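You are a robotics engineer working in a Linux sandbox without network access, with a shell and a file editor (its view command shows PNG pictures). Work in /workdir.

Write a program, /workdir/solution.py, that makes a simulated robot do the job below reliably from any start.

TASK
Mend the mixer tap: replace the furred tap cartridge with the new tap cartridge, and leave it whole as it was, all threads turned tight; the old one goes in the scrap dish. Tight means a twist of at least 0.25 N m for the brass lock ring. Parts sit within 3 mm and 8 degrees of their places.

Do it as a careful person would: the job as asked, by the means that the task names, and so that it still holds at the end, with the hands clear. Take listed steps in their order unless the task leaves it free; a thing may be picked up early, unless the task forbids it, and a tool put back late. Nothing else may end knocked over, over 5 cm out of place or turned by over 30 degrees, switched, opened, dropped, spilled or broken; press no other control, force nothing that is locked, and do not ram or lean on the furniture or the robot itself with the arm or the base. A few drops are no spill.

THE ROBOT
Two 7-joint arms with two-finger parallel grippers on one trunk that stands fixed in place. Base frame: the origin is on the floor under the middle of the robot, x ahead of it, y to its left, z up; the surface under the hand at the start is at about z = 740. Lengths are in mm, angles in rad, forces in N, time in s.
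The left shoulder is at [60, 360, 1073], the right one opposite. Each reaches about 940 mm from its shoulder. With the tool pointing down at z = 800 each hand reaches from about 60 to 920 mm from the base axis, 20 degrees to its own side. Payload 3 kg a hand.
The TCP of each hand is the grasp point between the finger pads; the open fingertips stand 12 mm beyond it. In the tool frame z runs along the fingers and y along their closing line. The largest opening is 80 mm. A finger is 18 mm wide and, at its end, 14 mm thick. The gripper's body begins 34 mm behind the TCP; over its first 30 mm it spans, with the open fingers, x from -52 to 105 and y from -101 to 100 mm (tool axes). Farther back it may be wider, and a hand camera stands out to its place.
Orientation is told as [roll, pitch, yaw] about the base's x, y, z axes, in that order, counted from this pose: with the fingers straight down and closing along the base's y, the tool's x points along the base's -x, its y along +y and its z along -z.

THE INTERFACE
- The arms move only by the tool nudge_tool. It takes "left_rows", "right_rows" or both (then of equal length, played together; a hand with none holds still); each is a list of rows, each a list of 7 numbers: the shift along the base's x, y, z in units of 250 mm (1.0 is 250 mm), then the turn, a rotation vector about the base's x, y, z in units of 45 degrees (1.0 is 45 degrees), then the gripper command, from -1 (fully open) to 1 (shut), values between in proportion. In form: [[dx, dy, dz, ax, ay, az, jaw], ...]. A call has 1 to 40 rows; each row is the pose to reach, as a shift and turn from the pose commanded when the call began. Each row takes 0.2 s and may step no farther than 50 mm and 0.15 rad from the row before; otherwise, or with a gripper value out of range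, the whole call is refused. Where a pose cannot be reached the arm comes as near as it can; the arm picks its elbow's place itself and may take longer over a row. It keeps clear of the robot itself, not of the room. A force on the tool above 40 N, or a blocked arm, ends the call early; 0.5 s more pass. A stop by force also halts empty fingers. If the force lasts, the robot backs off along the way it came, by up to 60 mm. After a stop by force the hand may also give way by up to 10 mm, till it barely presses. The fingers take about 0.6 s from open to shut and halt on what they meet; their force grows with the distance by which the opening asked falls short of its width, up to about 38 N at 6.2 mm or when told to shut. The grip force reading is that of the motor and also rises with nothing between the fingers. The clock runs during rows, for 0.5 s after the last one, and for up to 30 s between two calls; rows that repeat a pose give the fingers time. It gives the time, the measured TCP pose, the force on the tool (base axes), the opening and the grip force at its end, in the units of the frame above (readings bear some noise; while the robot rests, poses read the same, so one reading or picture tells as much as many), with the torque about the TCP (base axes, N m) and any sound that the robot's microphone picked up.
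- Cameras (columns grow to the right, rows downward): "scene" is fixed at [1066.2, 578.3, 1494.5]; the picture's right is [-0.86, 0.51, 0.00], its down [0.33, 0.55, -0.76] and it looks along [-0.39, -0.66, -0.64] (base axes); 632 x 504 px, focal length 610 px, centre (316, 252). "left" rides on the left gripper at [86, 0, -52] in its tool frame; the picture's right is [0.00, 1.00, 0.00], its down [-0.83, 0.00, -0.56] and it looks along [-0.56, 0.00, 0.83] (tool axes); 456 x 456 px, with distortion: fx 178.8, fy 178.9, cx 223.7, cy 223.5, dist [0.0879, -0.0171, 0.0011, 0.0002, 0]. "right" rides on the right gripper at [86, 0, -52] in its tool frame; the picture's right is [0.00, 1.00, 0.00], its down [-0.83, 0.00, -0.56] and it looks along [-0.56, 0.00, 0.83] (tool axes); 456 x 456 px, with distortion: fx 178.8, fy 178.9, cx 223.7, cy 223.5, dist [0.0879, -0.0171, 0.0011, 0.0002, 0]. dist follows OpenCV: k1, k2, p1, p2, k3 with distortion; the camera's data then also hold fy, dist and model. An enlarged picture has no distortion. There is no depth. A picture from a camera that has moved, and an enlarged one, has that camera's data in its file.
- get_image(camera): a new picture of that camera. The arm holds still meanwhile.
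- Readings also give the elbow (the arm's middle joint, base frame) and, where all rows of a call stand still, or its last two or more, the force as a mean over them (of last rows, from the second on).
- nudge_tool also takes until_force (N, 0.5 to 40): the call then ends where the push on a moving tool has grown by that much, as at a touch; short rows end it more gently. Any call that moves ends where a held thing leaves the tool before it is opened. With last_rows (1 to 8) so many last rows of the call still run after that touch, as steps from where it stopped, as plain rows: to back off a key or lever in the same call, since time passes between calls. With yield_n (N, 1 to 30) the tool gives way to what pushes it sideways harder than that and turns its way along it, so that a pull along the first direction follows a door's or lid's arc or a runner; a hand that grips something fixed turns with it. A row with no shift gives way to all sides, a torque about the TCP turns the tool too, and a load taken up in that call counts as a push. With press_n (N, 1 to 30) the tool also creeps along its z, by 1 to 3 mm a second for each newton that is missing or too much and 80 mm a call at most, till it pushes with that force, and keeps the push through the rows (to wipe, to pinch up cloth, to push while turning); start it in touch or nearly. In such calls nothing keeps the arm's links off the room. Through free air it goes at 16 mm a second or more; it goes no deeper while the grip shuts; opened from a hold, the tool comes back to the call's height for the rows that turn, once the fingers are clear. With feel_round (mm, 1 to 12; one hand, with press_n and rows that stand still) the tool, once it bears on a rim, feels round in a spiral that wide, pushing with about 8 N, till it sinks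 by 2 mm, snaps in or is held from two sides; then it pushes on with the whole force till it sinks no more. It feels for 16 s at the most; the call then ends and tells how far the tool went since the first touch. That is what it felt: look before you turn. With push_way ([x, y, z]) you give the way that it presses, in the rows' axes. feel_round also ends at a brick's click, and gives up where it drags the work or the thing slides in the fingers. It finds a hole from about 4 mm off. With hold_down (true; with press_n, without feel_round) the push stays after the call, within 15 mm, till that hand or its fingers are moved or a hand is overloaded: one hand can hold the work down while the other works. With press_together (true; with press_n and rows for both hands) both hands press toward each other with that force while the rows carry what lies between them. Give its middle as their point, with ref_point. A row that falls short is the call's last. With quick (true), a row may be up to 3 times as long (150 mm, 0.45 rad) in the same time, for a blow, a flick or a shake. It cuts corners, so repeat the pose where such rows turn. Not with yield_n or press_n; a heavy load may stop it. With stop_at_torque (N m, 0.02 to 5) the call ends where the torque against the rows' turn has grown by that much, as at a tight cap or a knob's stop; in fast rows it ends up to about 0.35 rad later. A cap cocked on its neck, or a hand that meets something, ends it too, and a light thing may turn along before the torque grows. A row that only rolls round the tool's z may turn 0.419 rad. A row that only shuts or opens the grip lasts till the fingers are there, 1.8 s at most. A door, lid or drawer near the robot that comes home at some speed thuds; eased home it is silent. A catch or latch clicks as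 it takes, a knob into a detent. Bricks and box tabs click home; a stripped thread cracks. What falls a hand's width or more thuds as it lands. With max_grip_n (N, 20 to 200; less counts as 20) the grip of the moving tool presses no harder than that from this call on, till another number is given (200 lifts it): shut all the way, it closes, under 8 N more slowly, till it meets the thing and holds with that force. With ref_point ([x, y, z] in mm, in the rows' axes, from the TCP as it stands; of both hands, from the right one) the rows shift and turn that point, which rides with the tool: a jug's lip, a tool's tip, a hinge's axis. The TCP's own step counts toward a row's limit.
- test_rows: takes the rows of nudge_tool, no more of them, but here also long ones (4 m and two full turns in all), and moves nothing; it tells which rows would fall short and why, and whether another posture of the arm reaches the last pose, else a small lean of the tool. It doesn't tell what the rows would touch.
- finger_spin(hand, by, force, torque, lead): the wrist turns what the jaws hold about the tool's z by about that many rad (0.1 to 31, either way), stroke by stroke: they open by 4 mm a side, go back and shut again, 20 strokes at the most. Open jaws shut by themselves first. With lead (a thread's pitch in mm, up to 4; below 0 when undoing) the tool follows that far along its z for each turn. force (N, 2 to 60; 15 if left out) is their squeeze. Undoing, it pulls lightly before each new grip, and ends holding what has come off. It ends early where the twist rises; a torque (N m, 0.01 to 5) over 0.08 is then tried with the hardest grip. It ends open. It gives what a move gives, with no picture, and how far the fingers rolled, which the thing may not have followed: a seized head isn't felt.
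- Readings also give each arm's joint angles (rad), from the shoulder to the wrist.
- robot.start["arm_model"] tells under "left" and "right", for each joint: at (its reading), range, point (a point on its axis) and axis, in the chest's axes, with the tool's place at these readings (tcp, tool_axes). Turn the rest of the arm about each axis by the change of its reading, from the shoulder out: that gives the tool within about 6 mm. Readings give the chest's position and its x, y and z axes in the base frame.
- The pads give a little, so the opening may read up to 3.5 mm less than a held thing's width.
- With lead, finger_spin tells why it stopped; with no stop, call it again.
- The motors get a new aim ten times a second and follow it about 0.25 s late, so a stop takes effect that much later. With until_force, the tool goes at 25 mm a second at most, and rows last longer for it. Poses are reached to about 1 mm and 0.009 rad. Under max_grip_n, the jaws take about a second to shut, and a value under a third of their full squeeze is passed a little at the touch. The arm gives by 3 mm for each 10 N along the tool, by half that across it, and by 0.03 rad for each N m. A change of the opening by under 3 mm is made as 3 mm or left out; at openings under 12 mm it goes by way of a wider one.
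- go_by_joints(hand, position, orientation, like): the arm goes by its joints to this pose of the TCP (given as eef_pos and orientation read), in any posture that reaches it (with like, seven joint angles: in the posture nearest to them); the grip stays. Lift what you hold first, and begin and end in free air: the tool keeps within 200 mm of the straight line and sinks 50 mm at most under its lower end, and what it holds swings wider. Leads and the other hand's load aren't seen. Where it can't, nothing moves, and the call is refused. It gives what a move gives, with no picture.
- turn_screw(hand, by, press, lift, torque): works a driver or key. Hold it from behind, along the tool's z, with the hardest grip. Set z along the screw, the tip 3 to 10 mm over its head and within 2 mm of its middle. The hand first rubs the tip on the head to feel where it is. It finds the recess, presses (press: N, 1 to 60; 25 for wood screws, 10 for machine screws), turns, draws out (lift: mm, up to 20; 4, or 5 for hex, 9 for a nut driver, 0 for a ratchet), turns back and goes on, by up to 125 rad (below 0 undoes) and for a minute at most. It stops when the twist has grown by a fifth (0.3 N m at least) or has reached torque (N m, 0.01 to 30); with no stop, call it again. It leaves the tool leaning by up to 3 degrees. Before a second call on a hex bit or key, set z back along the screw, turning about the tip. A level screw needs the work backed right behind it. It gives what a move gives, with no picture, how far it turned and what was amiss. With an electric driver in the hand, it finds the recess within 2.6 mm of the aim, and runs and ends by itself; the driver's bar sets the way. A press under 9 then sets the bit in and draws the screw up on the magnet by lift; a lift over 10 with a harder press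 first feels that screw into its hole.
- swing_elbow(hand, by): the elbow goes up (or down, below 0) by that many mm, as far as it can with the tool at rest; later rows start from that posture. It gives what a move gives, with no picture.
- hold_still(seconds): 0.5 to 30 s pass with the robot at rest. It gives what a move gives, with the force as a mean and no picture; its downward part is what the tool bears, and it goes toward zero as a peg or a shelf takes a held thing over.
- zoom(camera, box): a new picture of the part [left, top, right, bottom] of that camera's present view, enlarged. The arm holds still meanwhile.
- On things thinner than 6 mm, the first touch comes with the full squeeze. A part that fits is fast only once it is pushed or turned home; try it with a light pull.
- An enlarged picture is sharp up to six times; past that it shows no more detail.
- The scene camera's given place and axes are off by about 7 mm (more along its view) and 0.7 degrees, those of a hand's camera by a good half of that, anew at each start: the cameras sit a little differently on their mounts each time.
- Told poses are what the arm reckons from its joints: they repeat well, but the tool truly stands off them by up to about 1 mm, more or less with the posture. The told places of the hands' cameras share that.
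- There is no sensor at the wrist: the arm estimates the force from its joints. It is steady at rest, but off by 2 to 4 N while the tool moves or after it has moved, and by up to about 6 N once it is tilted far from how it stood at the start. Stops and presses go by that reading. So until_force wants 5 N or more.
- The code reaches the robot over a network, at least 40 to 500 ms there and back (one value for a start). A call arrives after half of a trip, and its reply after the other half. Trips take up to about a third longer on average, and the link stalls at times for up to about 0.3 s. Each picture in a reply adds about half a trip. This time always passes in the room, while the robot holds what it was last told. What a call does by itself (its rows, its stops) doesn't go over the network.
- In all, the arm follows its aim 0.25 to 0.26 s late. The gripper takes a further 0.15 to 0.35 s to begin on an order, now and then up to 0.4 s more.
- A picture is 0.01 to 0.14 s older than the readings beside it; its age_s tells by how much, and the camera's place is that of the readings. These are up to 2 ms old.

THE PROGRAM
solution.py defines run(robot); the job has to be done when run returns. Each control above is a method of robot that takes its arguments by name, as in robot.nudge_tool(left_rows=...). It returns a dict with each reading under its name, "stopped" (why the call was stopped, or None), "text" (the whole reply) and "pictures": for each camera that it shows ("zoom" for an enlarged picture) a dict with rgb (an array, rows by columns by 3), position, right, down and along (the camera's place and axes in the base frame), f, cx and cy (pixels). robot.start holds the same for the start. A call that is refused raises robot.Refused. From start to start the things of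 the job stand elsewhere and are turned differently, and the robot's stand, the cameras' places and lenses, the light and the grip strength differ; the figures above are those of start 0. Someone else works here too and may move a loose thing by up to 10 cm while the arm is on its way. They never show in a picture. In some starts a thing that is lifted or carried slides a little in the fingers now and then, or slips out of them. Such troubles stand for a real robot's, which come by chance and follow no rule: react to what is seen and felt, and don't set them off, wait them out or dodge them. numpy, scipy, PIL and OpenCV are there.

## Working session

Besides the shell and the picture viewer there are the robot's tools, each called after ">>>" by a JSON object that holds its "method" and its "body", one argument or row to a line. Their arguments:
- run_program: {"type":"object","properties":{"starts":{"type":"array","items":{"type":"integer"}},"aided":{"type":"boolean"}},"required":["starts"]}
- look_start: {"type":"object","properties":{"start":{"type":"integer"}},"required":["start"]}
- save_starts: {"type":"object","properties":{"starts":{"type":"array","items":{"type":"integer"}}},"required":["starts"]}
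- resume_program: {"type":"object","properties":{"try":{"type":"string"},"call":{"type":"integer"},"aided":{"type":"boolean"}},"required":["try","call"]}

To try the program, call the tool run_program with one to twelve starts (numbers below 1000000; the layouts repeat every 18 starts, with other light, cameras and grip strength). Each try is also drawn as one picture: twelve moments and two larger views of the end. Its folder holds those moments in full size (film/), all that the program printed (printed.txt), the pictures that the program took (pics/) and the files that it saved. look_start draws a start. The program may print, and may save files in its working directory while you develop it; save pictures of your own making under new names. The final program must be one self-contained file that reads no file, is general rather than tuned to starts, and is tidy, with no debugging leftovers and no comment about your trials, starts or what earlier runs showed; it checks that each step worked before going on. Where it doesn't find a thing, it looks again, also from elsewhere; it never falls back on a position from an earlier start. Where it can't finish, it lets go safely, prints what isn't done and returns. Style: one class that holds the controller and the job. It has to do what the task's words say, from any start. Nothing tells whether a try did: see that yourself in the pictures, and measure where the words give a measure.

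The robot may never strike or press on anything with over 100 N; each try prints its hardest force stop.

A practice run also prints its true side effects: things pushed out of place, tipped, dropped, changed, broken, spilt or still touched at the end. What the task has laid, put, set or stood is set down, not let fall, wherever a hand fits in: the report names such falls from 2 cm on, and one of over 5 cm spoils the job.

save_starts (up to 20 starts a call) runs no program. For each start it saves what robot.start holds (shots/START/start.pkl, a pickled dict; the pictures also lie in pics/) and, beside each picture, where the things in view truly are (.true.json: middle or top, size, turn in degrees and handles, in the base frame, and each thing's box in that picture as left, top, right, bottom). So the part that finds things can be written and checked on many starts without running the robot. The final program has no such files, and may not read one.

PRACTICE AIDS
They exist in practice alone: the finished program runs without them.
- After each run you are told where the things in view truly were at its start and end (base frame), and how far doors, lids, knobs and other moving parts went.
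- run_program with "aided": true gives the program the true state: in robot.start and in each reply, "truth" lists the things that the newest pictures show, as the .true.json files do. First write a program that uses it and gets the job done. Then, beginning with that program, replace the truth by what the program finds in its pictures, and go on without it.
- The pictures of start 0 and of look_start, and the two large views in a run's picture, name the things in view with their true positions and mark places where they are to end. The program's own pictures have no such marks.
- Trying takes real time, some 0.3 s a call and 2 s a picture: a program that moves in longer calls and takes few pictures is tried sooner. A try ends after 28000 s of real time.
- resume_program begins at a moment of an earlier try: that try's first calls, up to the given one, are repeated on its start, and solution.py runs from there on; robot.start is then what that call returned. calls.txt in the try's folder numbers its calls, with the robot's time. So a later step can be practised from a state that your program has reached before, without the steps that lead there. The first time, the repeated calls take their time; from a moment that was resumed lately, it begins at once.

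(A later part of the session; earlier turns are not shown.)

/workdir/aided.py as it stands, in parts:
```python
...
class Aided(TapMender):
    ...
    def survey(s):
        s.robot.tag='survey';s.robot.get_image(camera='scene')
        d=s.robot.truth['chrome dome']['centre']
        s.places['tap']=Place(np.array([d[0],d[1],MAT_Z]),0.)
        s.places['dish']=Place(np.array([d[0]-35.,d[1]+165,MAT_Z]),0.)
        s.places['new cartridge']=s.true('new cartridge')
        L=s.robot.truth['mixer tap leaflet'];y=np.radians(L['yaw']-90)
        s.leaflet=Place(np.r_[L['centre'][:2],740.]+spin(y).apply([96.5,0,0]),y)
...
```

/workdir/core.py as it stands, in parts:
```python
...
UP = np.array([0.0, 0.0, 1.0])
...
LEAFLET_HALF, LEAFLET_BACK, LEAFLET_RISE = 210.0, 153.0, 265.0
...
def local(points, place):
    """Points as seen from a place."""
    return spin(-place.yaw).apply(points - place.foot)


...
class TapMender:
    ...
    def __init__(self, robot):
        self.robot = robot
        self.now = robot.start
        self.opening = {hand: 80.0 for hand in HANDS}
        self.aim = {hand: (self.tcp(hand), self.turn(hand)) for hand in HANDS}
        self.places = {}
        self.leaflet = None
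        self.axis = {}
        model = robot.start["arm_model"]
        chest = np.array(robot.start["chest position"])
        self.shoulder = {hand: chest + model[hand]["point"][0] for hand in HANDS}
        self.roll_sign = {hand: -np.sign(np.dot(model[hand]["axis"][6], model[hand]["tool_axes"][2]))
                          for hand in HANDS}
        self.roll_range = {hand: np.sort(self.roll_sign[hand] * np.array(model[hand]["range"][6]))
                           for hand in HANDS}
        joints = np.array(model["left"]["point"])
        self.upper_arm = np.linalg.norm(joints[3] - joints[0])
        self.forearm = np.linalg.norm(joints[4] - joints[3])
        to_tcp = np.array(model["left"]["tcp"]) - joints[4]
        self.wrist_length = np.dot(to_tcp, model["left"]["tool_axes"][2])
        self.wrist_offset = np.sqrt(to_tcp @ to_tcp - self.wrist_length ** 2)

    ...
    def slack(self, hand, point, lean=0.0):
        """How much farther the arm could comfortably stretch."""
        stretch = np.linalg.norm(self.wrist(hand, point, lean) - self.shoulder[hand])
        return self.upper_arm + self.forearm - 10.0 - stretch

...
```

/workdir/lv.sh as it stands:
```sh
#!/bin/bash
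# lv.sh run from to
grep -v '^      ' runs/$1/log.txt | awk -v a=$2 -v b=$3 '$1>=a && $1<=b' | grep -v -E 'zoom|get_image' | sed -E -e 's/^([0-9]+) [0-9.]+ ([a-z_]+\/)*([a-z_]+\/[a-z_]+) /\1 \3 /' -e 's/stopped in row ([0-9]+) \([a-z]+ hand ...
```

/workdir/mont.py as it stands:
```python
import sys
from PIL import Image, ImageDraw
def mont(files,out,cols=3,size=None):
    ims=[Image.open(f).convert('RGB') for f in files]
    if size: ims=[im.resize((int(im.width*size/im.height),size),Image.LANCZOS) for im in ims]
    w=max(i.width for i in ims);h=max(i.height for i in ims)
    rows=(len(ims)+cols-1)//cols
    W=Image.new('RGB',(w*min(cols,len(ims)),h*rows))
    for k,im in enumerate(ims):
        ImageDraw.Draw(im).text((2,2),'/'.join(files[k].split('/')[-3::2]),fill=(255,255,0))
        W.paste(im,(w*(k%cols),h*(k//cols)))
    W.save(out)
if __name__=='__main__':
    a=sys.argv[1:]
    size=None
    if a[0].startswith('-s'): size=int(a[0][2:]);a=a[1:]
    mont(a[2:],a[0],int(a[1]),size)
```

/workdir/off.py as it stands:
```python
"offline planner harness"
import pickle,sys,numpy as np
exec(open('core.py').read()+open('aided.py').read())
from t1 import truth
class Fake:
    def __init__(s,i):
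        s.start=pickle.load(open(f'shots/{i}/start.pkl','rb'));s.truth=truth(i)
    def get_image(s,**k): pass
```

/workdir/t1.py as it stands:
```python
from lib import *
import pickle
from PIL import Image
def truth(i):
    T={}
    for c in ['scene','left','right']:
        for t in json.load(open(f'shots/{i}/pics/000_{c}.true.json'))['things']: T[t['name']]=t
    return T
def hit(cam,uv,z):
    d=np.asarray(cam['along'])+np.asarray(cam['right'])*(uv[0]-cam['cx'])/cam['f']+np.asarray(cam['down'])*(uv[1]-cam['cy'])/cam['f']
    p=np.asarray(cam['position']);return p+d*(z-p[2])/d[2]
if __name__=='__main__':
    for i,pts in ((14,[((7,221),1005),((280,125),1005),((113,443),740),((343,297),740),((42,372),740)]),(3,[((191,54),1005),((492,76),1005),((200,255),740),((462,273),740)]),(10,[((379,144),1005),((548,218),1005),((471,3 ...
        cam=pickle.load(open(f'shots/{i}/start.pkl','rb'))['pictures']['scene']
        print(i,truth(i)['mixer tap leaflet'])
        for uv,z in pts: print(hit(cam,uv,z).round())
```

```bash
cd /workdir; ./lv.sh 018_start104 80 92 260; ./lv.sh 018_start104 133 175 210 | awk 'NR<30';  python3 mont.py tmp/m.png 3 runs/018_start102/pics/151_scene.png runs/018_start104/pics/143_scene.png runs/018_start104/pics/327_scene.png
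```

```text
80 unscrew_ring/roll l 12 [-0.0,-0.0,-0.0] -4.8  -> [722.7,-59.8,882.2] [-0.004,0.002,2.414] F [-1.0,-2.1,1.5] Tz -0.22 w 54.4 g 0.1 el 1153.8 
81 unscrew_ring/move l 1 [0.0,0.0,-0.0] 0.0  -> [722.9,-59.8,882.3] [-0.003,0.002,2.422] F [-1.0,-2.0,1.7] Tz -0.26 w 54.4 g 0.1 el 1155.0 
82 grip/jaws l 1 [0.0,0.0,0.0] 0.0  -> [722.4,-60.3,882.4] [-0.002,0.002,2.422] F [-1.4,-3.1,1.9] Tz -0.2 w 40.0 g 38.6 el 1155.0 
83 unscrew_ring/roll l 16 [0.0,0.0,1.1] 4.8  -> [722.7,-59.7,883.1] [-0.004,0.002,0.939] F [-0.6,-3.4,2.0] Tz -0.1 w 39.8 g 39.3 el 1171.3 
84 119.2 unscrew_ring l 5 [0.0,0.0,5.0] 0.0 {'until_force': 6.0} -> [722.6,-59.8,888.0] [-0.003,0.002,0.935] F [-0.2,-2.2,0.7] Tz -0.06 w 39.8 g 39.1 el 1173.0 
85 121.0 unscrew_ring l 6 [0.0,0.0,43.0] 0.0  -> [722.8,-59.4,931.8] [-0.003,0.002,0.935] F [-1.8,-0.8,-1.6] Tz -0.01 w 39.8 g 39.5 el 1186.9 
87 go/move l 1 [0.2,0.6,33.9] -0.0  -> [722.5,-58.9,965.0] [-0.002,0.002,0.935] F [-0.9,-1.3,-1.2] Tz -0.07 w 39.8 g 39.4 el 1194.0 
88 go/move l 18 [-138.8,269.4,0.0] -2.51  -> [583.4,210.3,964.8] [-0.005,0.003,-1.565] F [0.0,-2.1,-1.3] Tz -0.18 w 39.8 g 39.2 el 1376.1 
89 go/move l 5 [0.0,0.0,-189.5] -0.0  -> [583.5,210.3,775.6] [0.004,0.0,-1.572] F [-0.8,0.5,0.4] Tz -0.24 w 39.8 g 38.6 el 1303.0 
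91 set_down/lower l 5 [-0.0,-0.0,-25.0] 0.0 {'until_force': 6.0} -> [583.7,209.9,753.5] [0.002,0.0,-1.572] F [-0.1,-1.8,-0.1] Tz -0.02 w 39.8 g 39.1 el 1289.1 ['the left forearm leant on something,up to 4 N',"STOP5 touch
92 set_down/jaws l 1 [0.0,0.0,0.0] 0.0  -> [583.7,209.9,753.5] [0.002,0.0,-1.572] F [-0.1,-1.8,-0.3] Tz -0.02 w 59.8 g 0.1 el 1289.1 
134 fit_cartridge/jaws r 1 [0.0,0.0,0.0] 0.0  -> [722.9,-59.0,892.9] [0.007,-0.01,-0.01] F [-0.1,1.5,2.2] Tz -0.05 w 42.4 g 0.0 el 1249.0 ['stops so far: 1,the hardest at 40 N']
135 fit_cartridge/rise r 2 [0.0,0.0,45.0] 0.0  -> [722.7,-59.0,937.9] [0.007,-0.012,-0.012] F [-2.1,0.7,-0.4] Tz 0.07 w 42.4 g 0.0 el 1265.0 ['stops so far: 1,the hardest at 40 N']
136 go/move r 1 [-0.3,0.0,27.1] -0.0  -> [722.7,-59.2,965.0] [-0.002,0.0,-0.011] F [-0.2,-0.1,-0.5] Tz 0.06 w 42.4 g 0.0 el 1271.0 ['stops so far: 1,the hardest at 40 N']
137 go/move r 3 [0.0,0.0,115.0] 0.0  -> [722.6,-58.9,1079.3] [-0.002,0.0,-0.011] F [-0.8,-0.3,-0.7] Tz 0.04 w 42.4 g 0.1 el 1287.2 ['stops so far: 1,the hardest at 40 N']
138 go/move r 13 [-262.6,-409.0,30.0] 0.01  -> [459.3,-467.6,1110.3] [0.005,-0.007,0.0] F [-1.5,1.8,0.8] Tz 0.06 w 42.4 g 0.1 el 1391.9 ['stops so far: 1,the hardest at 40 N']
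139 go/move l 12 [123.6,-258.1,-30.0] -1.57  -> [583.2,210.0,1080.1] [0.005,0.004,-1.572] F [-1.2,0.4,0.7] Tz -0.33 w 59.6 g 0.0 el 1390.0 ['stops so far: 1,the hardest at 40 N']
140 go/move l 3 [0.0,0.0,-115.0] 0.0  -> [583.0,210.0,964.9] [0.007,0.002,-1.569] F [-1.9,-0.1,1.2] Tz -0.07 w 59.6 g 0.1 el 1377.1 ['stops so far: 1,the hardest at 40 N']
141 go/move l 5 [0.0,0.0,-163.0] 0.0  -> [583.4,209.3,801.3] [0.005,0.002,-1.569] F [-1.0,-0.1,2.0] Tz -0.13 w 59.6 g 0.0 el 1317.9 ['the left forearm leant on something,up to 5 N','stops so far: 1,the hardest 
144 go/move l 1 [0.3,1.1,-23.5] 0.0  -> [584.2,211.1,778.2] [0.007,0.002,-1.569] F [-1.5,-2.6,1.1] Tz -0.02 w 59.6 g 0.0 el 1305.1 ['the left forearm leant on something,up to 13 N','stops so far: 1,the hardest 
145 fetch/lower l 5 [-0.0,-0.0,-25.0] 0.0 {'until_force': 6.0} -> [583.5,211.0,753.6] [0.005,0.002,-1.569] F [-0.2,-1.5,2.2] Tz -0.08 w 59.6 g 0.0 el 1289.9 ['stops so far: 1,the hardest at 40 N']
146 grip/jaws l 1 [0.0,0.0,0.0] 0.0  -> [583.4,211.0,753.2] [0.005,0.002,-1.569] F [-0.3,-1.7,2.1] Tz -0.06 w 39.8 g 39.1 el 1289.9 ['stops so far: 1,the hardest at 40 N']
147 fetch/rise l 3 [0.0,0.0,40.0] 0.0  -> [583.9,211.3,792.8] [0.005,0.002,-1.567] F [-0.4,-1.0,-0.9] Tz -0.2 w 39.8 g 39.0 el 1314.0 ['stops so far: 1,the hardest at 40 N']
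149 go/move l 5 [-0.1,0.3,171.5] 0.0  -> [584.0,211.7,965.1] [0.005,0.003,-1.569] F [-0.3,-1.8,-1.0] Tz 0.05 w 39.8 g 38.6 el 1377.0 ['stops so far: 1,the hardest at 40 N']
150 go/move l 20 [138.7,-271.3,0.0] 2.73  -> [722.5,-60.5,964.7] [0.003,-0.003,1.152] F [-1.8,0.0,-0.8] Tz -0.25 w 39.8 g 39.0 el 1186.2 ['stops so far: 1,the hardest at 40 N']
153 bring/move l 1 [0.0,1.5,-34.5] 0.0  -> [722.5,-58.3,930.3] [0.003,-0.003,1.161] F [-0.5,-1.3,0.5] Tz -0.05 w 39.8 g 39.4 el 1181.9 ['stops so far: 1,the hardest at 40 N']
154 seat/lower l 11 [-0.0,-0.0,-51.5] 0.0 {'until_force': 6.0} -> [722.8,-58.7,887.4] [0.003,-0.002,1.161] F [-1.1,-1.8,2.5] Tz 0.05 w 39.6 g 39.0 el 1167.0 ['stops so far: 1,the hardest at 40 N',"STOP11 touch
155 seat/lower l 2 [-0.0,-0.0,-8.4] 0.0 {'until_force': 6.0} -> [722.7,-58.7,887.4] [0.003,-0.002,1.161] F [-1.5,-1.5,2.8] Tz 0.02 w 39.6 g 39.1 el 1167.0 ['stops so far: 1,the hardest at 40 N',"STOP2 touch
156 screw_ring_on/seat l 3 [0.0,0.0,0.0] 0.0 {'press_n': 10.0,'feel_round': 3.0} -> [721.3,-60.6,882.0] [0.003,-0.002,1.131] F [-0.1,-1.4,0.2] Tz -0.12 w 39.6 g 39.3 el 1165.0 ['the left tool went since the fir
157 screw_ring_on/roll l 20 [-0.0,-0.0,-1.1] -4.8 {'stop_at_torque': 0.35} -> [722.7,-60.4,881.3] [0.002,0.002,2.613] F [1.3,-0.1,-1.1] Tz -0.14 w 39.6 g 39.2 el 1161.1 ['stops so far: 1,the hardest at 40 N']
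158 screw_ring_on/jaws l 1 [0.0,0.0,0.0] 0.0  -> [721.5,-60.5,881.2] [-0.005,-0.001,2.613] F [-1.4,0.3,-0.1] Tz -0.04 w 53.6 g 0.0 el 1161.1 ['stops so far: 1,the hardest at 40 N']
159 232.4 screw_ring_on l 3 [0.0,0.0,0.0] 0.0  -> [721.6,-60.3,881.1] [-0.007,-0.002,2.613] F [-1.5,0.2,0.0] Tz -0.05 w 53.6 g 0.1 el 1161.1 ['stops so far: 1,the hardest at 40 N']
160 screw_ring_on/roll l 13 [0.0,0.0,0.0] 4.83  -> [721.2,-60.5,881.4] [0.005,0.0,1.168] F [-1.6,-2.4,-0.6] Tz -0.16 w 53.6 g 0.1 el 1165.0 ['stops so far: 1,the hardest at 40 N']
161 screw_ring_on/move l 1 [1.3,2.1,1.0] -0.0  -> [722.7,-58.6,882.3] [0.005,0.0,1.162] F [-2.1,-3.2,-0.3] Tz -0.11 w 53.6 g 0.0 el 1164.9 ['stops so far: 1,the hardest at 40 N']
162 grip/jaws l 1 [0.0,0.0,0.0] 0.0  -> [722.6,-58.0,881.3] [0.002,-0.004,1.163] F [-0.8,-2.8,-0.8] Tz 0.03 w 40.2 g 38.9 el 1166.0 ['stops so far: 1,the hardest at 40 N']
163 screw_ring_on/roll l 20 [-0.0,-0.0,-1.1] -4.8 {'stop_at_torque': 0.35} -> [720.3,-59.0,880.5] [0.004,0.0,2.637] F [-6.7,-1.0,-0.6] Tz -0.03 w 40.0 g 39.1 el 1164.0 ['stops so far: 1,the hardest at 40 N']
164 screw_ring_on/jaws l 1 [0.0,0.0,0.0] 0.0  -> [720.3,-59.0,880.6] [0.003,0.0,2.634] F [0.8,-1.9,-0.6] Tz -0.03 w 54.0 g 0.3 el 1163.7 ['stops so far: 1,the hardest at 40 N']
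165 245.3 screw_ring_on l 3 [0.0,0.0,0.0] 0.0  -> [720.3,-59.0,880.5] [0.003,0.0,2.634] F [0.7,-2.0,-0.6] Tz -0.04 w 54.0 g 0.1 el 1163.7 ['stops so far: 1,the hardest at 40 N']
166 screw_ring_on/roll l 13 [0.0,0.0,0.0] 4.81  -> [722.5,-58.5,880.8] [-0.002,0.002,1.184] F [-0.4,-1.5,1.1] Tz -0.16 w 54.0 g 0.0 el 1167.9 ['stops so far: 1,the hardest at 40 N']
167 screw_ring_on/move l 1 [0.0,0.0,-0.0] -0.01  -> [722.8,-58.4,881.1] [-0.002,0.002,1.159] F [-0.3,-2.0,1.8] Tz -0.14 w 54.0 g 0.0 el 1168.2 ['stops so far: 1,the hardest at 40 N']Traceback (most recent call last):
  File "/workdir/mont.py", line 17, in <module>
    mont(a[2:],a[0],int(a[1]),size)
    ~~~~^^^^^^^^^^^^^^^^^^^^^^^^^^^
  File "/workdir/mont.py", line 4, in mont
    ims=[Image.open(f).convert('RGB') for f in files]
         ~~~~~~~~~~^^^
    fp = builtins.open(filename, "rb")
FileNotFoundError: [Errno 2] No such file or directory: 'runs/018_start102/pics/151_scene.png'
```

View /workdir/tmp/m.png

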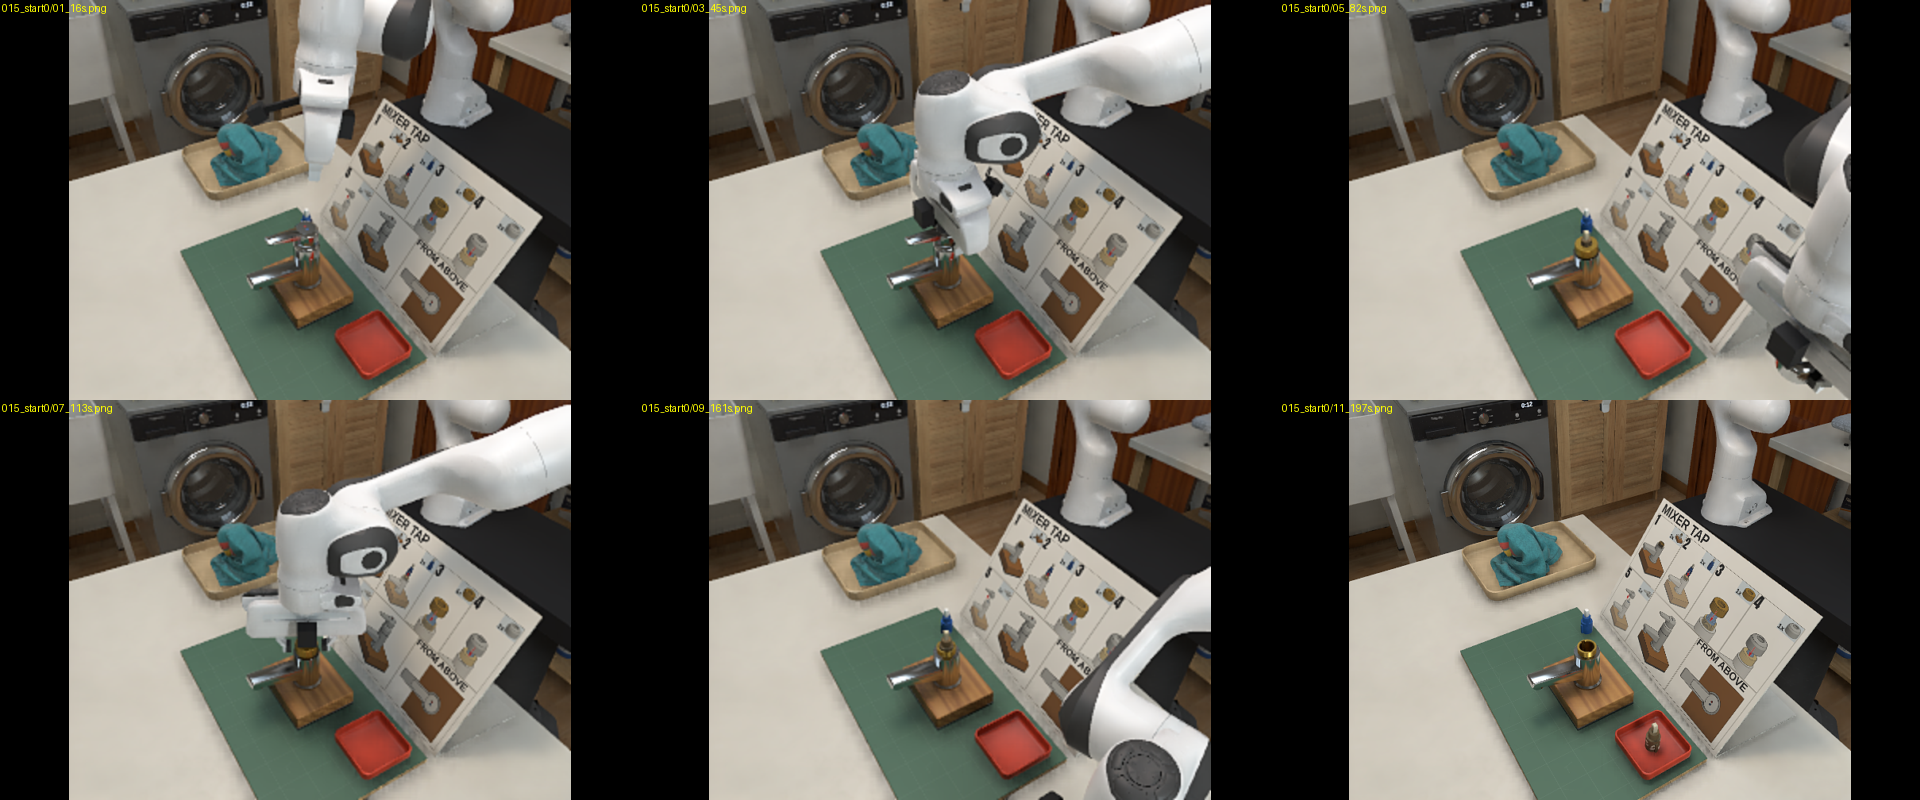

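```bash
cd /workdir; ls runs/018_start102/pics | grep png | tr '\n' ' ' | cut -c1-700; echo; python3 -c "
import json;print([m['n'] for m in json.load(open('runs/018_start102/meta.json'))])"; ./lv.sh 018_start104 128 134 330; ./lv.sh 018_start105 97 101
cat > t5.py <<'E'
from off import *
import re,glob
def clr(m,h,p):
    shoulder, wrist = m.shoulder[h], m.wrist(h, p)
    span = min(np.linalg.norm(wrist - shoulder), m.upper_arm + m.forearm - 1.0)
    along = (wrist - shoulder) / np.linalg.norm(wrist - shoulder)
    across = UP - along * along[2]
    ahead = (span ** 2 + m.upper_arm ** 2 - m.forearm ** 2) / (2 * span)
    elbow = shoulder + along * ahead + across / np.linalg.norm(across) * np.sqrt(m.upper_arm ** 2 - ahead ** 2)
    side=np.cross(UP,along);side/=np.linalg.norm(side);side*=-np.sign(shoulder[1])
    P=np.concatenate([np.linspace(elbow,wrist,20)+side*o for o in (0,45,90)])
    x,y,z=local(P,m.leaflet).T
    return np.linalg.norm([x + LEAFLET_BACK, np.maximum(np.abs(y) - LEAFLET_HALF, 0), z - LEAFLET_RISE], axis=0).min()
if __name__=='__main__':
  for d in sorted(glob.glob('runs/01[78]_start*')):
    i=int(d.split('start')[1])%18;m=Aided(Fake(i));m.survey();res=[]
    for l in open(d+'/log.txt'):
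        k=re.match(r'(\d+) [\d.]+ (\S+) ([lr]) .*-> (\[.*?\])',l)
        if k:
            h='left' if k[3]=='l' else 'right';p=np.array(eval(k[4]))
            if m.slack(h,p)>0: res.append((round(clr(m,h,p)),'T' if 'leant' in l else '',k[2].split('/')[0][:7],k[3]))
    res=sorted(set(res));o={}
    for r in res: o.setdefault(r[1:],[]).append(r[0])
    print(i,[(k,v if k[0] else v[0]) for k,v in o.items() if v[0]<90])
E
python3 t5.py
```

```text
000_left.png 000_right.png 000_scene.png 003_scene.png 006_left.png 008_zoom.png 010_zoom.png 012_zoom.png 015_zoom.png 017_zoom.png 024_right.png 025_zoom.png 027_zoom.png 029_zoom.png 032_zoom.png 034_zoom.png 036_zoom.png 044_zoom.png 049_zoom.png 057_zoom.png 064_zoom.png 069_zoom.png 077_zoom.png 106_zoom.png 112_zoom.png 125_zoom.png 131_zoom.png 134_zoom.png 137_zoom.png 149_zoom.png 150_scene.png 155_zoom.png 158_zoom.png 159_zoom.png 165_zoom.png 172_zoom.png 173_scene.png 179_scene.png 

[3, 6, 7, 9, 11, 13, 15, 20, 21, 23, 25, 27, 29, 31, 37, 41, 47, 53, 57, 63, 86, 91, 102, 107, 110, 112, 123, 124, 129, 132, 133, 138, 144, 145, 151]
128 seat/lower r 5 [-0.0,-0.0,-25.0] 0.0 {'until_force': 6.0} -> [723.2,-58.9,917.5] [0.003,-0.002,-0.012] F [-0.1,-0.2,1.2] Tz 0.04 w 16.6 g 38.6 el 1257.0 ["STOP5 touch
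129 seat/lower r 3 [-0.0,-0.0,-11.5] 0.0 {'until_force': 6.0} -> [723.2,-58.8,917.5] [0.003,-0.002,-0.011] F [-0.5,-0.2,2.0] Tz 0.0 w 16.6 g 39.0 el 1256.0 ["STOP2 touch
130 fit_cartridge/seat r 3 [0.0,0.0,0.0] 0.0 {'press_n': 10.0,'feel_round': 3.0} -> [723.6,-59.5,893.1] [0.007,-0.01,-0.012] F [-1.6,1.0,2.5] Tz -0.04 w 16.4 g 39.1 el 1249.2 ['the right tool went since the first touch: [0.3,-1.0,-24.4]','STOP3 it sank and bears again,or is held from two sides; the commanded pose is now the meas
131 181.7 fit_cartridge r 6 [-1.0,1.0,10.9] 0.0 {'until_force': 12.0} -> [723.1,-58.9,903.6] [0.007,-0.014,-0.012] F [1.6,0.4,-1.9] Tz 0.02 w 16.4 g 39.3 el 1254.0 
132 seat/lower r 3 [-0.0,-0.0,-15.0] 0.0 {'until_force': 6.0} -> [723.0,-59.0,892.9] [0.007,-0.012,-0.01] F [0.7,1.1,2.8] Tz -0.05 w 16.4 g 39.1 el 1249.0 ['stops so far: 1,the hardest at 40 N','STOP3 the force on the tool passed its limit at 40 N (the readings are from after the stop); the commanded pose is now the me']
134 fit_cartridge/jaws r 1 [0.0,0.0,0.0] 0.0  -> [722.9,-59.0,892.9] [0.007,-0.01,-0.01] F [-0.1,1.5,2.2] Tz -0.05 w 42.4 g 0.0 el 1249.0 ['stops so far: 1,the hardest at 40 N']
97 reach_for/move l 1 [0.0,0.0,-37.0] 0.0  -> [622.8,-10.2,917.2] [0.0,0.0,0.0] F [0.6,1.4,0.8] Tz 0.28 w 42.1 g 0.1 el 1300.0 
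98 reach_for/lower l 5 [-0.0,-0.0,-25.0] 0.0 {'until_force': 6.0} -> [622.7,-10.0,893.4] [-0.002,-0.002,0.0] F [-1.0,1.2,2.2] Tz 0.18 w 42.1 g 0.1 el 1291.2 
99 grip/jaws l 1 [0.0,0.0,0.0] 0.0  -> [622.7,-9.8,893.3] [0.0,-0.002,0.0] F [-1.5,0.9,2.5] Tz 0.08 w 16.6 g 45.4 el 1290.9 
100 141.8 scrap_old_cartridge l 12 [0.0,0.0,36.0] 0.0  -> [623.4,-10.1,932.5] [0.0,-0.002,0.0] F [-0.5,2.3,-2.1] Tz 0.03 w 7.1 g 45.1 el 1304.0 
0 [(('', 'press_o', 'l'), 45), (('', 'park', 'l'), 46), (('', 'fit_car', 'r'), 58), (('', 'screw_r', 'l'), 78), (('', 'scrap_o', 'l'), 82)]
12 []
11 []
12 [(('', 'park', 'r'), 35), (('T', 'screw_r', 'r'), [36, 37]), (('', 'screw_r', 'r'), 38), (('', 'fit_car', 'r'), 59), (('', 'scrap_o', 'l'), 71)]
13 [(('', 'fit_car', 'r'), 57)]
14 [(('', 'park', 'l'), 29), (('', 'screw_r', 'l'), 29), (('T', 'park', 'l'), [29]), (('T', 'screw_r', 'l'), [30, 34]), (('', 'press_o', 'l'), 69), (('', 'fit_car', 'r'), 77), (('', 'scrap_o', 'l'), 83)]
15 []
1 [(('', 'park', 'l'), 54), (('', 'press_o', 'l'), 54), (('', 'fit_car', 'r'), 62), (('', 'screw_r', 'l'), 83), (('', 'scrap_o', 'l'), 88)]
2 []
7 [(('', 'fit_car', 'r'), 72), (('', 'park', 'l'), 72), (('', 'screw_r', 'l'), 72), (('', 'press_o', 'l'), 87)]
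```

```bash
cd /workdir; cat > data.py <<'E'
import json,glob,os,numpy as np,cv2
def load(d):
    M=json.load(open(f'{d}/meta.json'));F=[f for f in sorted(glob.glob(f'{d}/pics/*.png')) if not os.path.basename(f).startswith('000')]
    assert len(F)>=len(M),(d,len(F),len(M))
    for m,f in zip(M,F):
        m['file']=f;m['run']=d.split('/')[-1];m['hand']=m['kw']['camera']
        m['T']={t['name']:t for t in m['truth'] or []}
    return M
def pic(m):
    c=json.load(open(m['file'][:-3]+'json'));c={k:(np.array(v) if isinstance(v,list) else v) for k,v in c.items()}
    c['rgb']=cv2.imread(m['file'])[...,::-1].copy();return c
def every(pat='runs/01[78]_start*'):
    return [m for d in sorted(glob.glob(pat)) for m in load(d)]
def sheet(ims,out,cols=6,size=300):
    ims=[cv2.resize(i,(size,size),interpolation=cv2.INTER_AREA) for i in ims]
    while len(ims)%cols: ims.append(np.zeros_like(ims[0]))
    cv2.imwrite(out,np.vstack([np.hstack(ims[i:i+cols]) for i in range(0,len(ims),cols)])[...,::-1])
E
python3 - <<'E'
from data import *
A=every()
from collections import Counter
print(Counter(m['tag'] for m in A))
ims=[]
for tag in ('tap dome','tap ring','tap under ring','tap under dome','tap under lever','tap under new cartridge','find dome','find ring','find lever','hand lever on'):
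    L=[m for m in A if m['tag']==tag and 'zoom' in m['file']]
    for m in (L*3)[:6:2] if len(L)>5 else (L*3)[:3]: ims.append(pic(m)['rgb'])
sheet(ims,'tmp/m.png',6,300)
E
```

```text
Counter({'cal': 80, 'wide': 20, 'block': 20, 'find ring': 20, 'find new cartridge': 16, 'tap lever': 13, 'hand lever off': 11, 'survey': 10, 'hand old cartridge down': 10, 'hand lever down': 9, 'tap dome': 9, 'hand dome off': 9, 'hand dome down': 9, 'tap ring': 9, 'hand ring off': 9, 'hand ring down': 9, 'tap old cartridge': 9, 'hand old cartridge off': 9, 'find dish': 9, 'find lever': 9, 'hand new cartridge up': 8, 'tap under new cartridge': 8, 'hand new cartridge on': 8, 'hand new cartridge in': 8, 'find dome': 8, 'hand ring up': 4, 'tap under ring': 4, 'hand ring on': 4, 'hand dome up': 4, 'tap under dome': 4, 'hand dome on': 4, 'hand lever up': 3, 'tap under lever': 3, 'hand lever on': 3})
```

View /workdir/tmp/m.png

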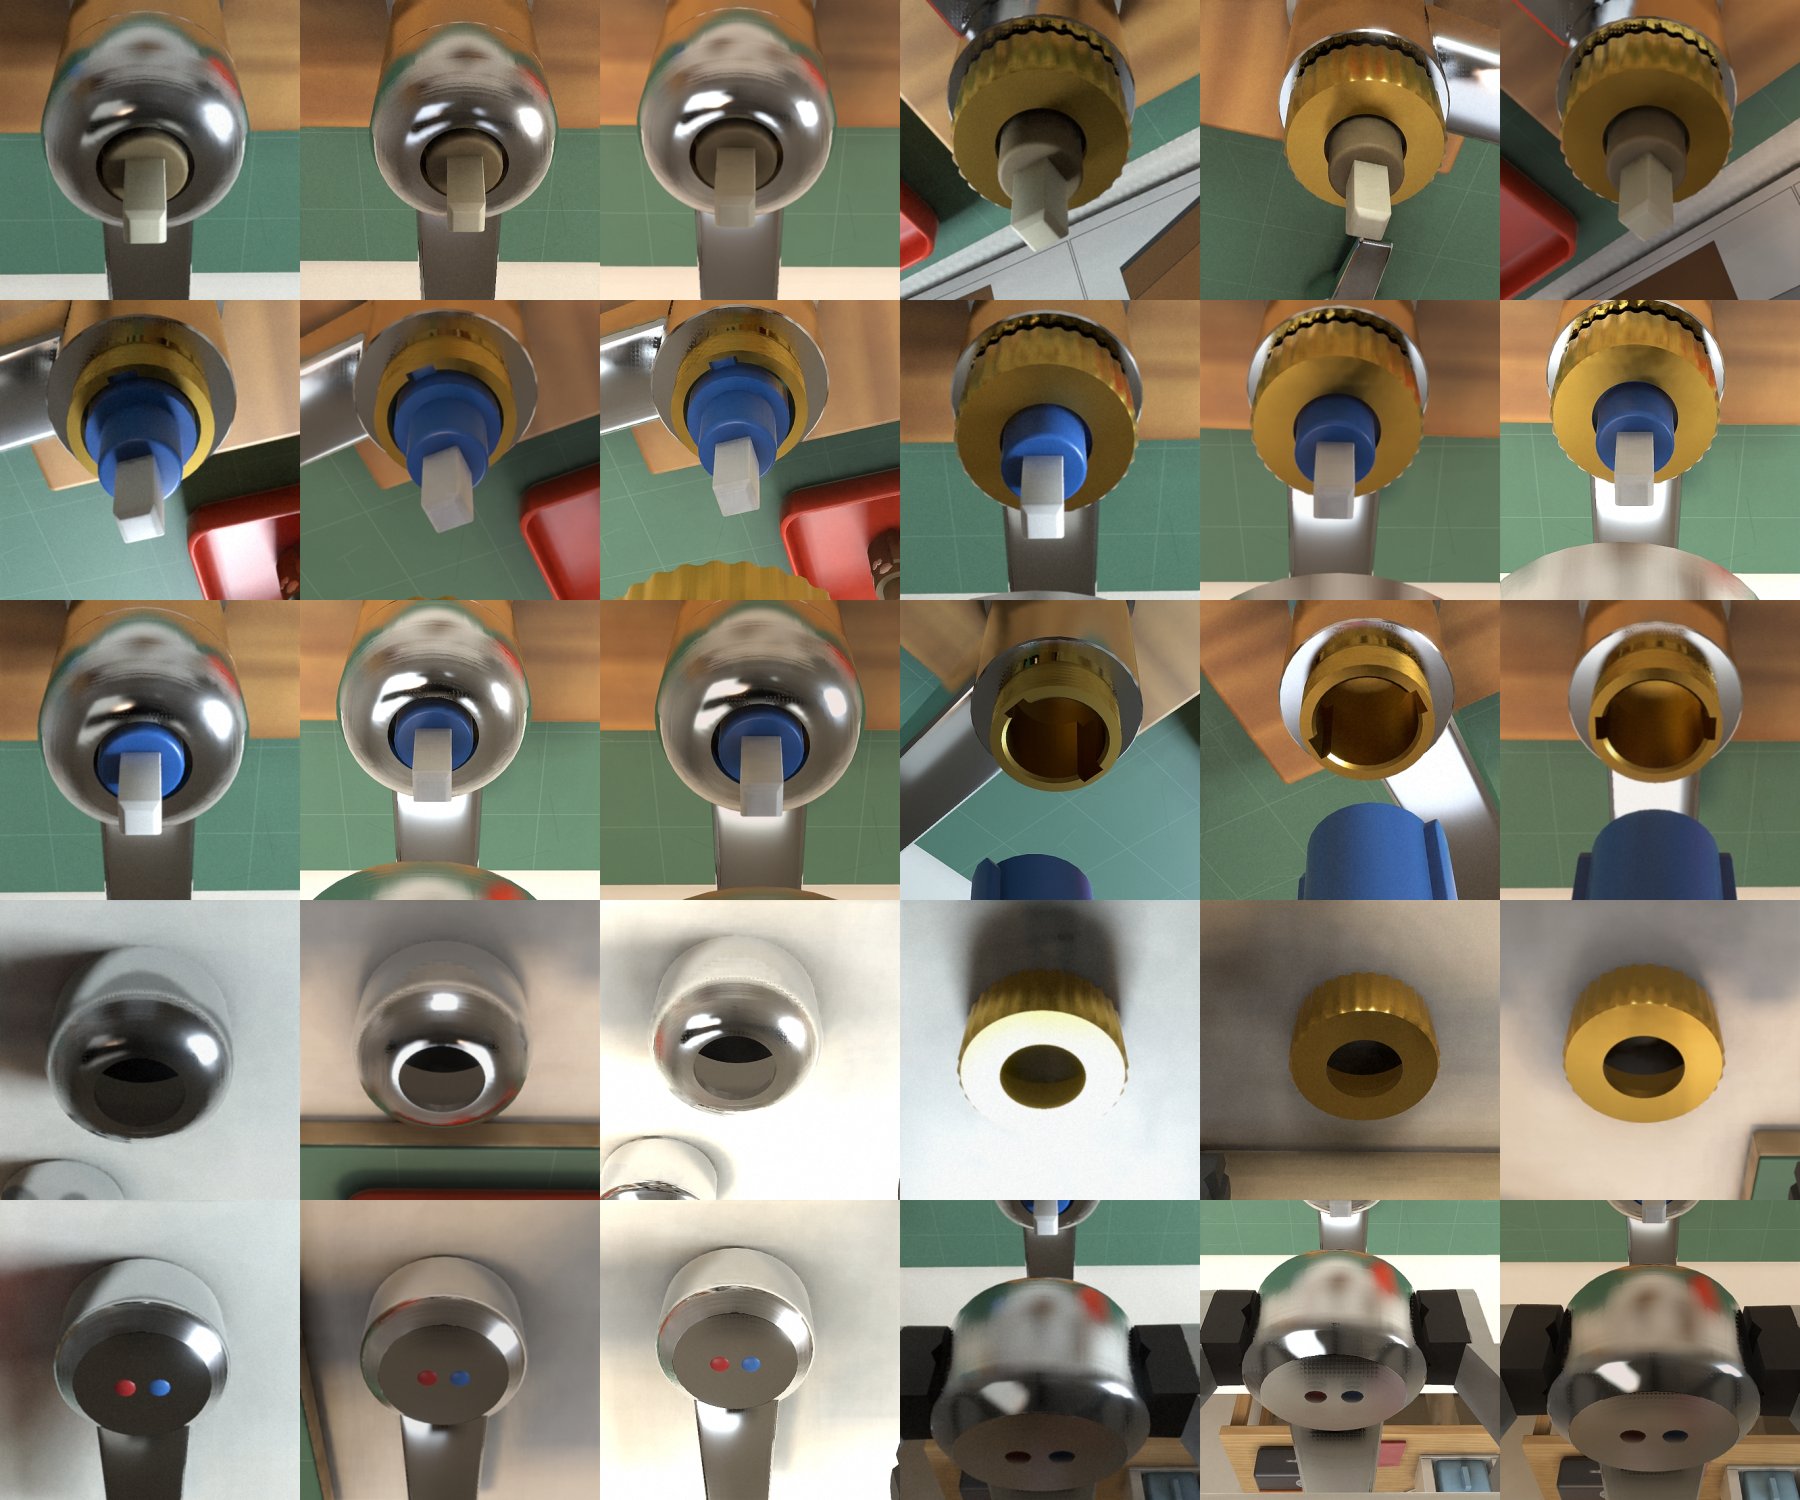

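```bash
cd /workdir; cat > vis.py <<'E'
from collections import namedtuple
import cv2
import numpy as np
from scipy.ndimage import map_coordinates
from scipy.optimize import least_squares, minimize
from scipy.spatial.transform import Rotation
UP = np.array([0.0, 0.0, 1.0])
def spin(angle): return Rotation.from_rotvec(UP * angle)

# outside, bore: (height, radius) profiles of a turned body; rims: its sharp circles as (height, radius[, y]);
# boxes: (x from, x to, y from, y to, z from, z to); lines: further edges as runs of points.
Shape = namedtuple("Shape", "outside bore rims boxes lines", defaults=((),) * 5)
View = namedtuple("View", "rgb eye axes f centre")
DIRECTIONS = 16

def pixels(view, points):
    seen = (points - view.eye) @ view.axes
    return view.centre + view.f * seen[..., :2] / seen[..., 2:]

def on_level(view, pixel, height):
    ray = np.r_[(np.asarray(pixel) - view.centre) / view.f, 1.0] @ view.axes.T
    return view.eye + ray * (height - view.eye[2]) / ray[2]

def is_inside(shape, points):
    x, y, z = np.moveaxis(points, -1, 0)
    inside = np.zeros(x.shape, bool)
    if shape.outside:
        radius = np.hypot(x, y)
        inside = radius < np.interp(z, *np.transpose(shape.outside), left=0, right=0) - 0.2
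        if shape.bore:
            inside &= radius > np.interp(z, *np.transpose(shape.bore), left=-1, right=-1) + 0.2
    for x0, x1, y0, y1, z0, z1 in shape.boxes:
        inside |= (x0 < x) & (x < x1) & (y0 < y) & (y < y1) & (z0 < z) & (z < z1)
    return inside

def outline(shape, eye, spacing, screens=()):
    """Short pieces of the edges of a shape that can be seen from a point in its own frame."""
    runs = [np.array(line, float) for line in shape.lines]
    for height, radius, *offset in shape.rims:
        angles = np.linspace(0, 2 * np.pi, int(max(2 * np.pi * radius / spacing, 12)))
        runs.append(np.c_[radius * np.cos(angles), radius * np.sin(angles) + sum(offset), np.full(len(angles), height)])
    for x0, x1, y0, y1, z0, z1 in shape.boxes:
        corners = [(x0, y0), (x1, y0), (x1, y1), (x0, y1), (x0, y0)]
        runs += [np.array([(x, y, z) for x, y in corners]) for z in (z0, z1)]
        runs += [np.array([(x, y, z0), (x, y, z1)]) for x, y in corners[:4]]
    if shape.outside:
        z, radius = np.transpose(shape.outside)
        heights = np.arange(z[0] + 0.1, z[-1], 0.4)
        radii = np.interp(heights, z, radius)
        cosine = (radii + np.gradient(radii, heights) * (eye[2] - heights)) / np.hypot(eye[0], eye[1])
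        for side in (-1, 1):
            angles = np.arctan2(eye[1], eye[0]) + side * np.arccos(np.where(np.abs(cosine) < 1, cosine, np.nan))
            runs.append(np.c_[radii * np.cos(angles), radii * np.sin(angles), heights])
    middles, ways = [], []
    for run in runs:
        run = run[np.isfinite(run).all(axis=1)]
        length = np.r_[0, np.cumsum(np.linalg.norm(np.diff(run, axis=0), axis=1))]
        if length[-1] > spacing:
            steps = np.linspace(0, length[-1], int(max(length[-1] / spacing, 3)) + 1)
            points = np.transpose([np.interp(steps, length, run[:, axis]) for axis in range(3)])
            middles.append((points[1:] + points[:-1]) / 2)
            ways.append(np.diff(points, axis=0))
    middles, ways = np.concatenate(middles), np.concatenate(ways)
    sight = (eye - middles) / np.linalg.norm(eye - middles, axis=1, keepdims=True)
    rays = middles[:, None] + sight[:, None] * np.geomspace(0.8, 90, 40)[:, None]
    hidden = is_inside(shape, rays).any(axis=1)
    for screen, height in screens:
        hidden |= is_inside(screen, rays - UP * height).any(axis=1)
    return middles[~hidden], ways[~hidden]

def edge_maps(rgb):
    """For each direction, how clearly an edge with that normal passes through each pixel (0 to 1)."""
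    image = cv2.GaussianBlur(np.sqrt(rgb.astype(np.float32) + 10), (0, 0), 1.2)
    dx, dy = cv2.Sobel(image, -1, 1, 0), cv2.Sobel(image, -1, 0, 1)
    xx, xy, yy = (dx * dx).sum(axis=2), (dx * dy).sum(axis=2), (dy * dy).sum(axis=2)
    strength = np.sqrt(xx + yy)
    ridge = np.maximum(strength - cv2.GaussianBlur(strength, (0, 0), 2.5), 0)
    ridge /= ridge + 0.15 * strength + 0.6 * np.median(strength) + 0.02
    normal = np.arctan2(2 * xy, xx - yy) / 2
    return np.array([ridge * np.cos(normal - angle) ** 24 for angle in np.arange(DIRECTIONS) * np.pi / DIRECTIONS], np.float32)

def edge_score(view, maps, points, ways, order=1):
    """How well edge pieces in the base frame lie on a picture's edges; leading axes of points are kept."""
    at = pixels(view, points)
    middle = points.reshape(-1, *points.shape[-2:]).mean(axis=0)
    along = pixels(view, middle + ways) - pixels(view, middle)
    direction = np.round(np.arctan2(along[:, 0], -along[:, 1]) / np.pi * DIRECTIONS) % DIRECTIONS
    values = map_coordinates(maps, [np.broadcast_to(direction, at.shape[:-1]), at[..., 1], at[..., 0]], order=order)
    weights = np.linalg.norm(along, axis=1)
    return values @ weights / weights.sum()

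def blurred(maps, sigma):
    return np.array([cv2.GaussianBlur(layer, (0, 0), sigma) for layer in maps])

def match(view, shape, origin, attitudes, reach, screens=(), spacing=1.5, free_yaw=True):
    """Slides a shape on its level in each attitude over a picture; returns the best (score, origin, attitude)."""
    maps = edge_maps(view.rgb)
    scale = view.f / np.linalg.norm(origin - view.eye)
    step = max(reach / 22, 2.0 / scale)
    coarse, fine = blurred(maps, 0.6 * step * scale), blurred(maps, 0.8)
    line = np.arange(-reach, reach + step / 2, step)
    grid = origin + np.stack(np.meshgrid(line, line, [0.0]), axis=-1).reshape(-1, 3)
    def edges(origin, attitude, spacing):
        points, ways = outline(shape, attitude.inv().apply(view.eye - origin), spacing, screens)
        return attitude.apply(points), attitude.apply(ways)
    guesses = []
    for attitude in attitudes:
        points, ways = edges(origin, attitude, 2 * spacing)
        scores = edge_score(view, coarse, grid[:, None] + points, ways, order=0)
        for _ in range(3):
            best = scores.argmax()
            guesses.append((scores[best], grid[best], attitude))
            scores[np.linalg.norm(grid - grid[best], axis=1) < 2.5 * step] = 0
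    results = []
    for _, origin, attitude in sorted(guesses, key=lambda guess: -guess[0])[:6]:
        for layers, size in ((coarse, step), (fine, 1.5 / scale)):
            points, ways = edges(origin, attitude, spacing)
            lever = np.linalg.norm(points[:, :2], axis=1).mean()
            def misfit(change):
                turn = spin(change[2] / lever * free_yaw)
                return -edge_score(view, layers, origin + [change[0], change[1], 0] + turn.apply(points), turn.apply(ways))
            fit = minimize(misfit, np.zeros(3), method="Nelder-Mead", options=dict(initial_simplex=np.r_[[np.zeros(3)], np.eye(3) * size], xatol=size / 15, fatol=1))
            origin, attitude = origin + [fit.x[0], fit.x[1], 0], spin(fit.x[2] / lever * free_yaw) * attitude
        results.append((-fit.fun, origin, attitude))
    return max(results, key=lambda result: result[0])

def make_view(c, fix=np.zeros(6)):
    axes = np.transpose([c["right"], c["down"], c["along"]])
    return View(c["rgb"], c["position"] + axes @ fix[:3], axes @ Rotation.from_rotvec(fix[3:]).as_matrix(), c["f"], np.array([c["cx"], c["cy"]]))

def draw(view, shape, origin, attitude, screens=(), k=2, spacing=1.0):
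    im=cv2.resize(view.rgb,None,fx=k,fy=k,interpolation=cv2.INTER_CUBIC)
    p,w=outline(shape, attitude.inv().apply(view.eye - origin), spacing, screens)
    for u,v in pixels(view,origin+attitude.apply(p)): cv2.circle(im,(int(round((u+.5)*k-.5)),int(round((v+.5)*k-.5))),1,(255,0,255),-1)
    return im
E
cat > v1.py <<'E'
from vis import *
from data import *
import time
A=every()
LEVER=Shape(outside=[(0,21.3),(20,21.3),(25,16)],rims=[(25,16),(25,2.2,3.9),(25,2.2,-3.9)])
ims=[]
for m in [m for m in A if m['tag']=='cal'][:8]+[m for m in A if m['tag']=='cal'][40:44]:
    v=make_view(pic(m));T=np.r_[m['T']['chrome dome']['centre'][:2],894.]
    t=time.time();s,o,a=match(v,LEVER,T,[spin(0)],12);print(round(s,2),(o-T).round(1),round(a.as_rotvec()[2],3),round(time.time()-t,2))
    ims.append(draw(v,LEVER,o,a))
sheet(ims,'tmp/m.png',4,456)
E
python3 v1.py
```

```text
0.29 [5.8 0.9 0. ] -0.004 0.5
0.26 [-3.9  2.1  0. ] 0.032 0.51
0.23 [-3.2  1.7  0. ] -0.005 0.46
0.2 [3.9 1.3 0. ] -0.003 0.44
0.19 [-2.8 -2.6  0. ] 0.049 0.44
0.19 [1.5 3.5 0. ] -0.054 0.47
0.11 [-4.  -0.4  0. ] 0.024 0.45
0.11 [ 4.2 -3.1  0. ] -0.055 0.57
0.3 [ 1.9 -0.6  0. ] 0.013 0.44
0.24 [-1.3  1.7  0. ] 0.024 0.44
0.23 [0.6 1.4 0. ] -0.015 0.46
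0.18 [0.2 0.4 0. ] 0.025 0.44
```

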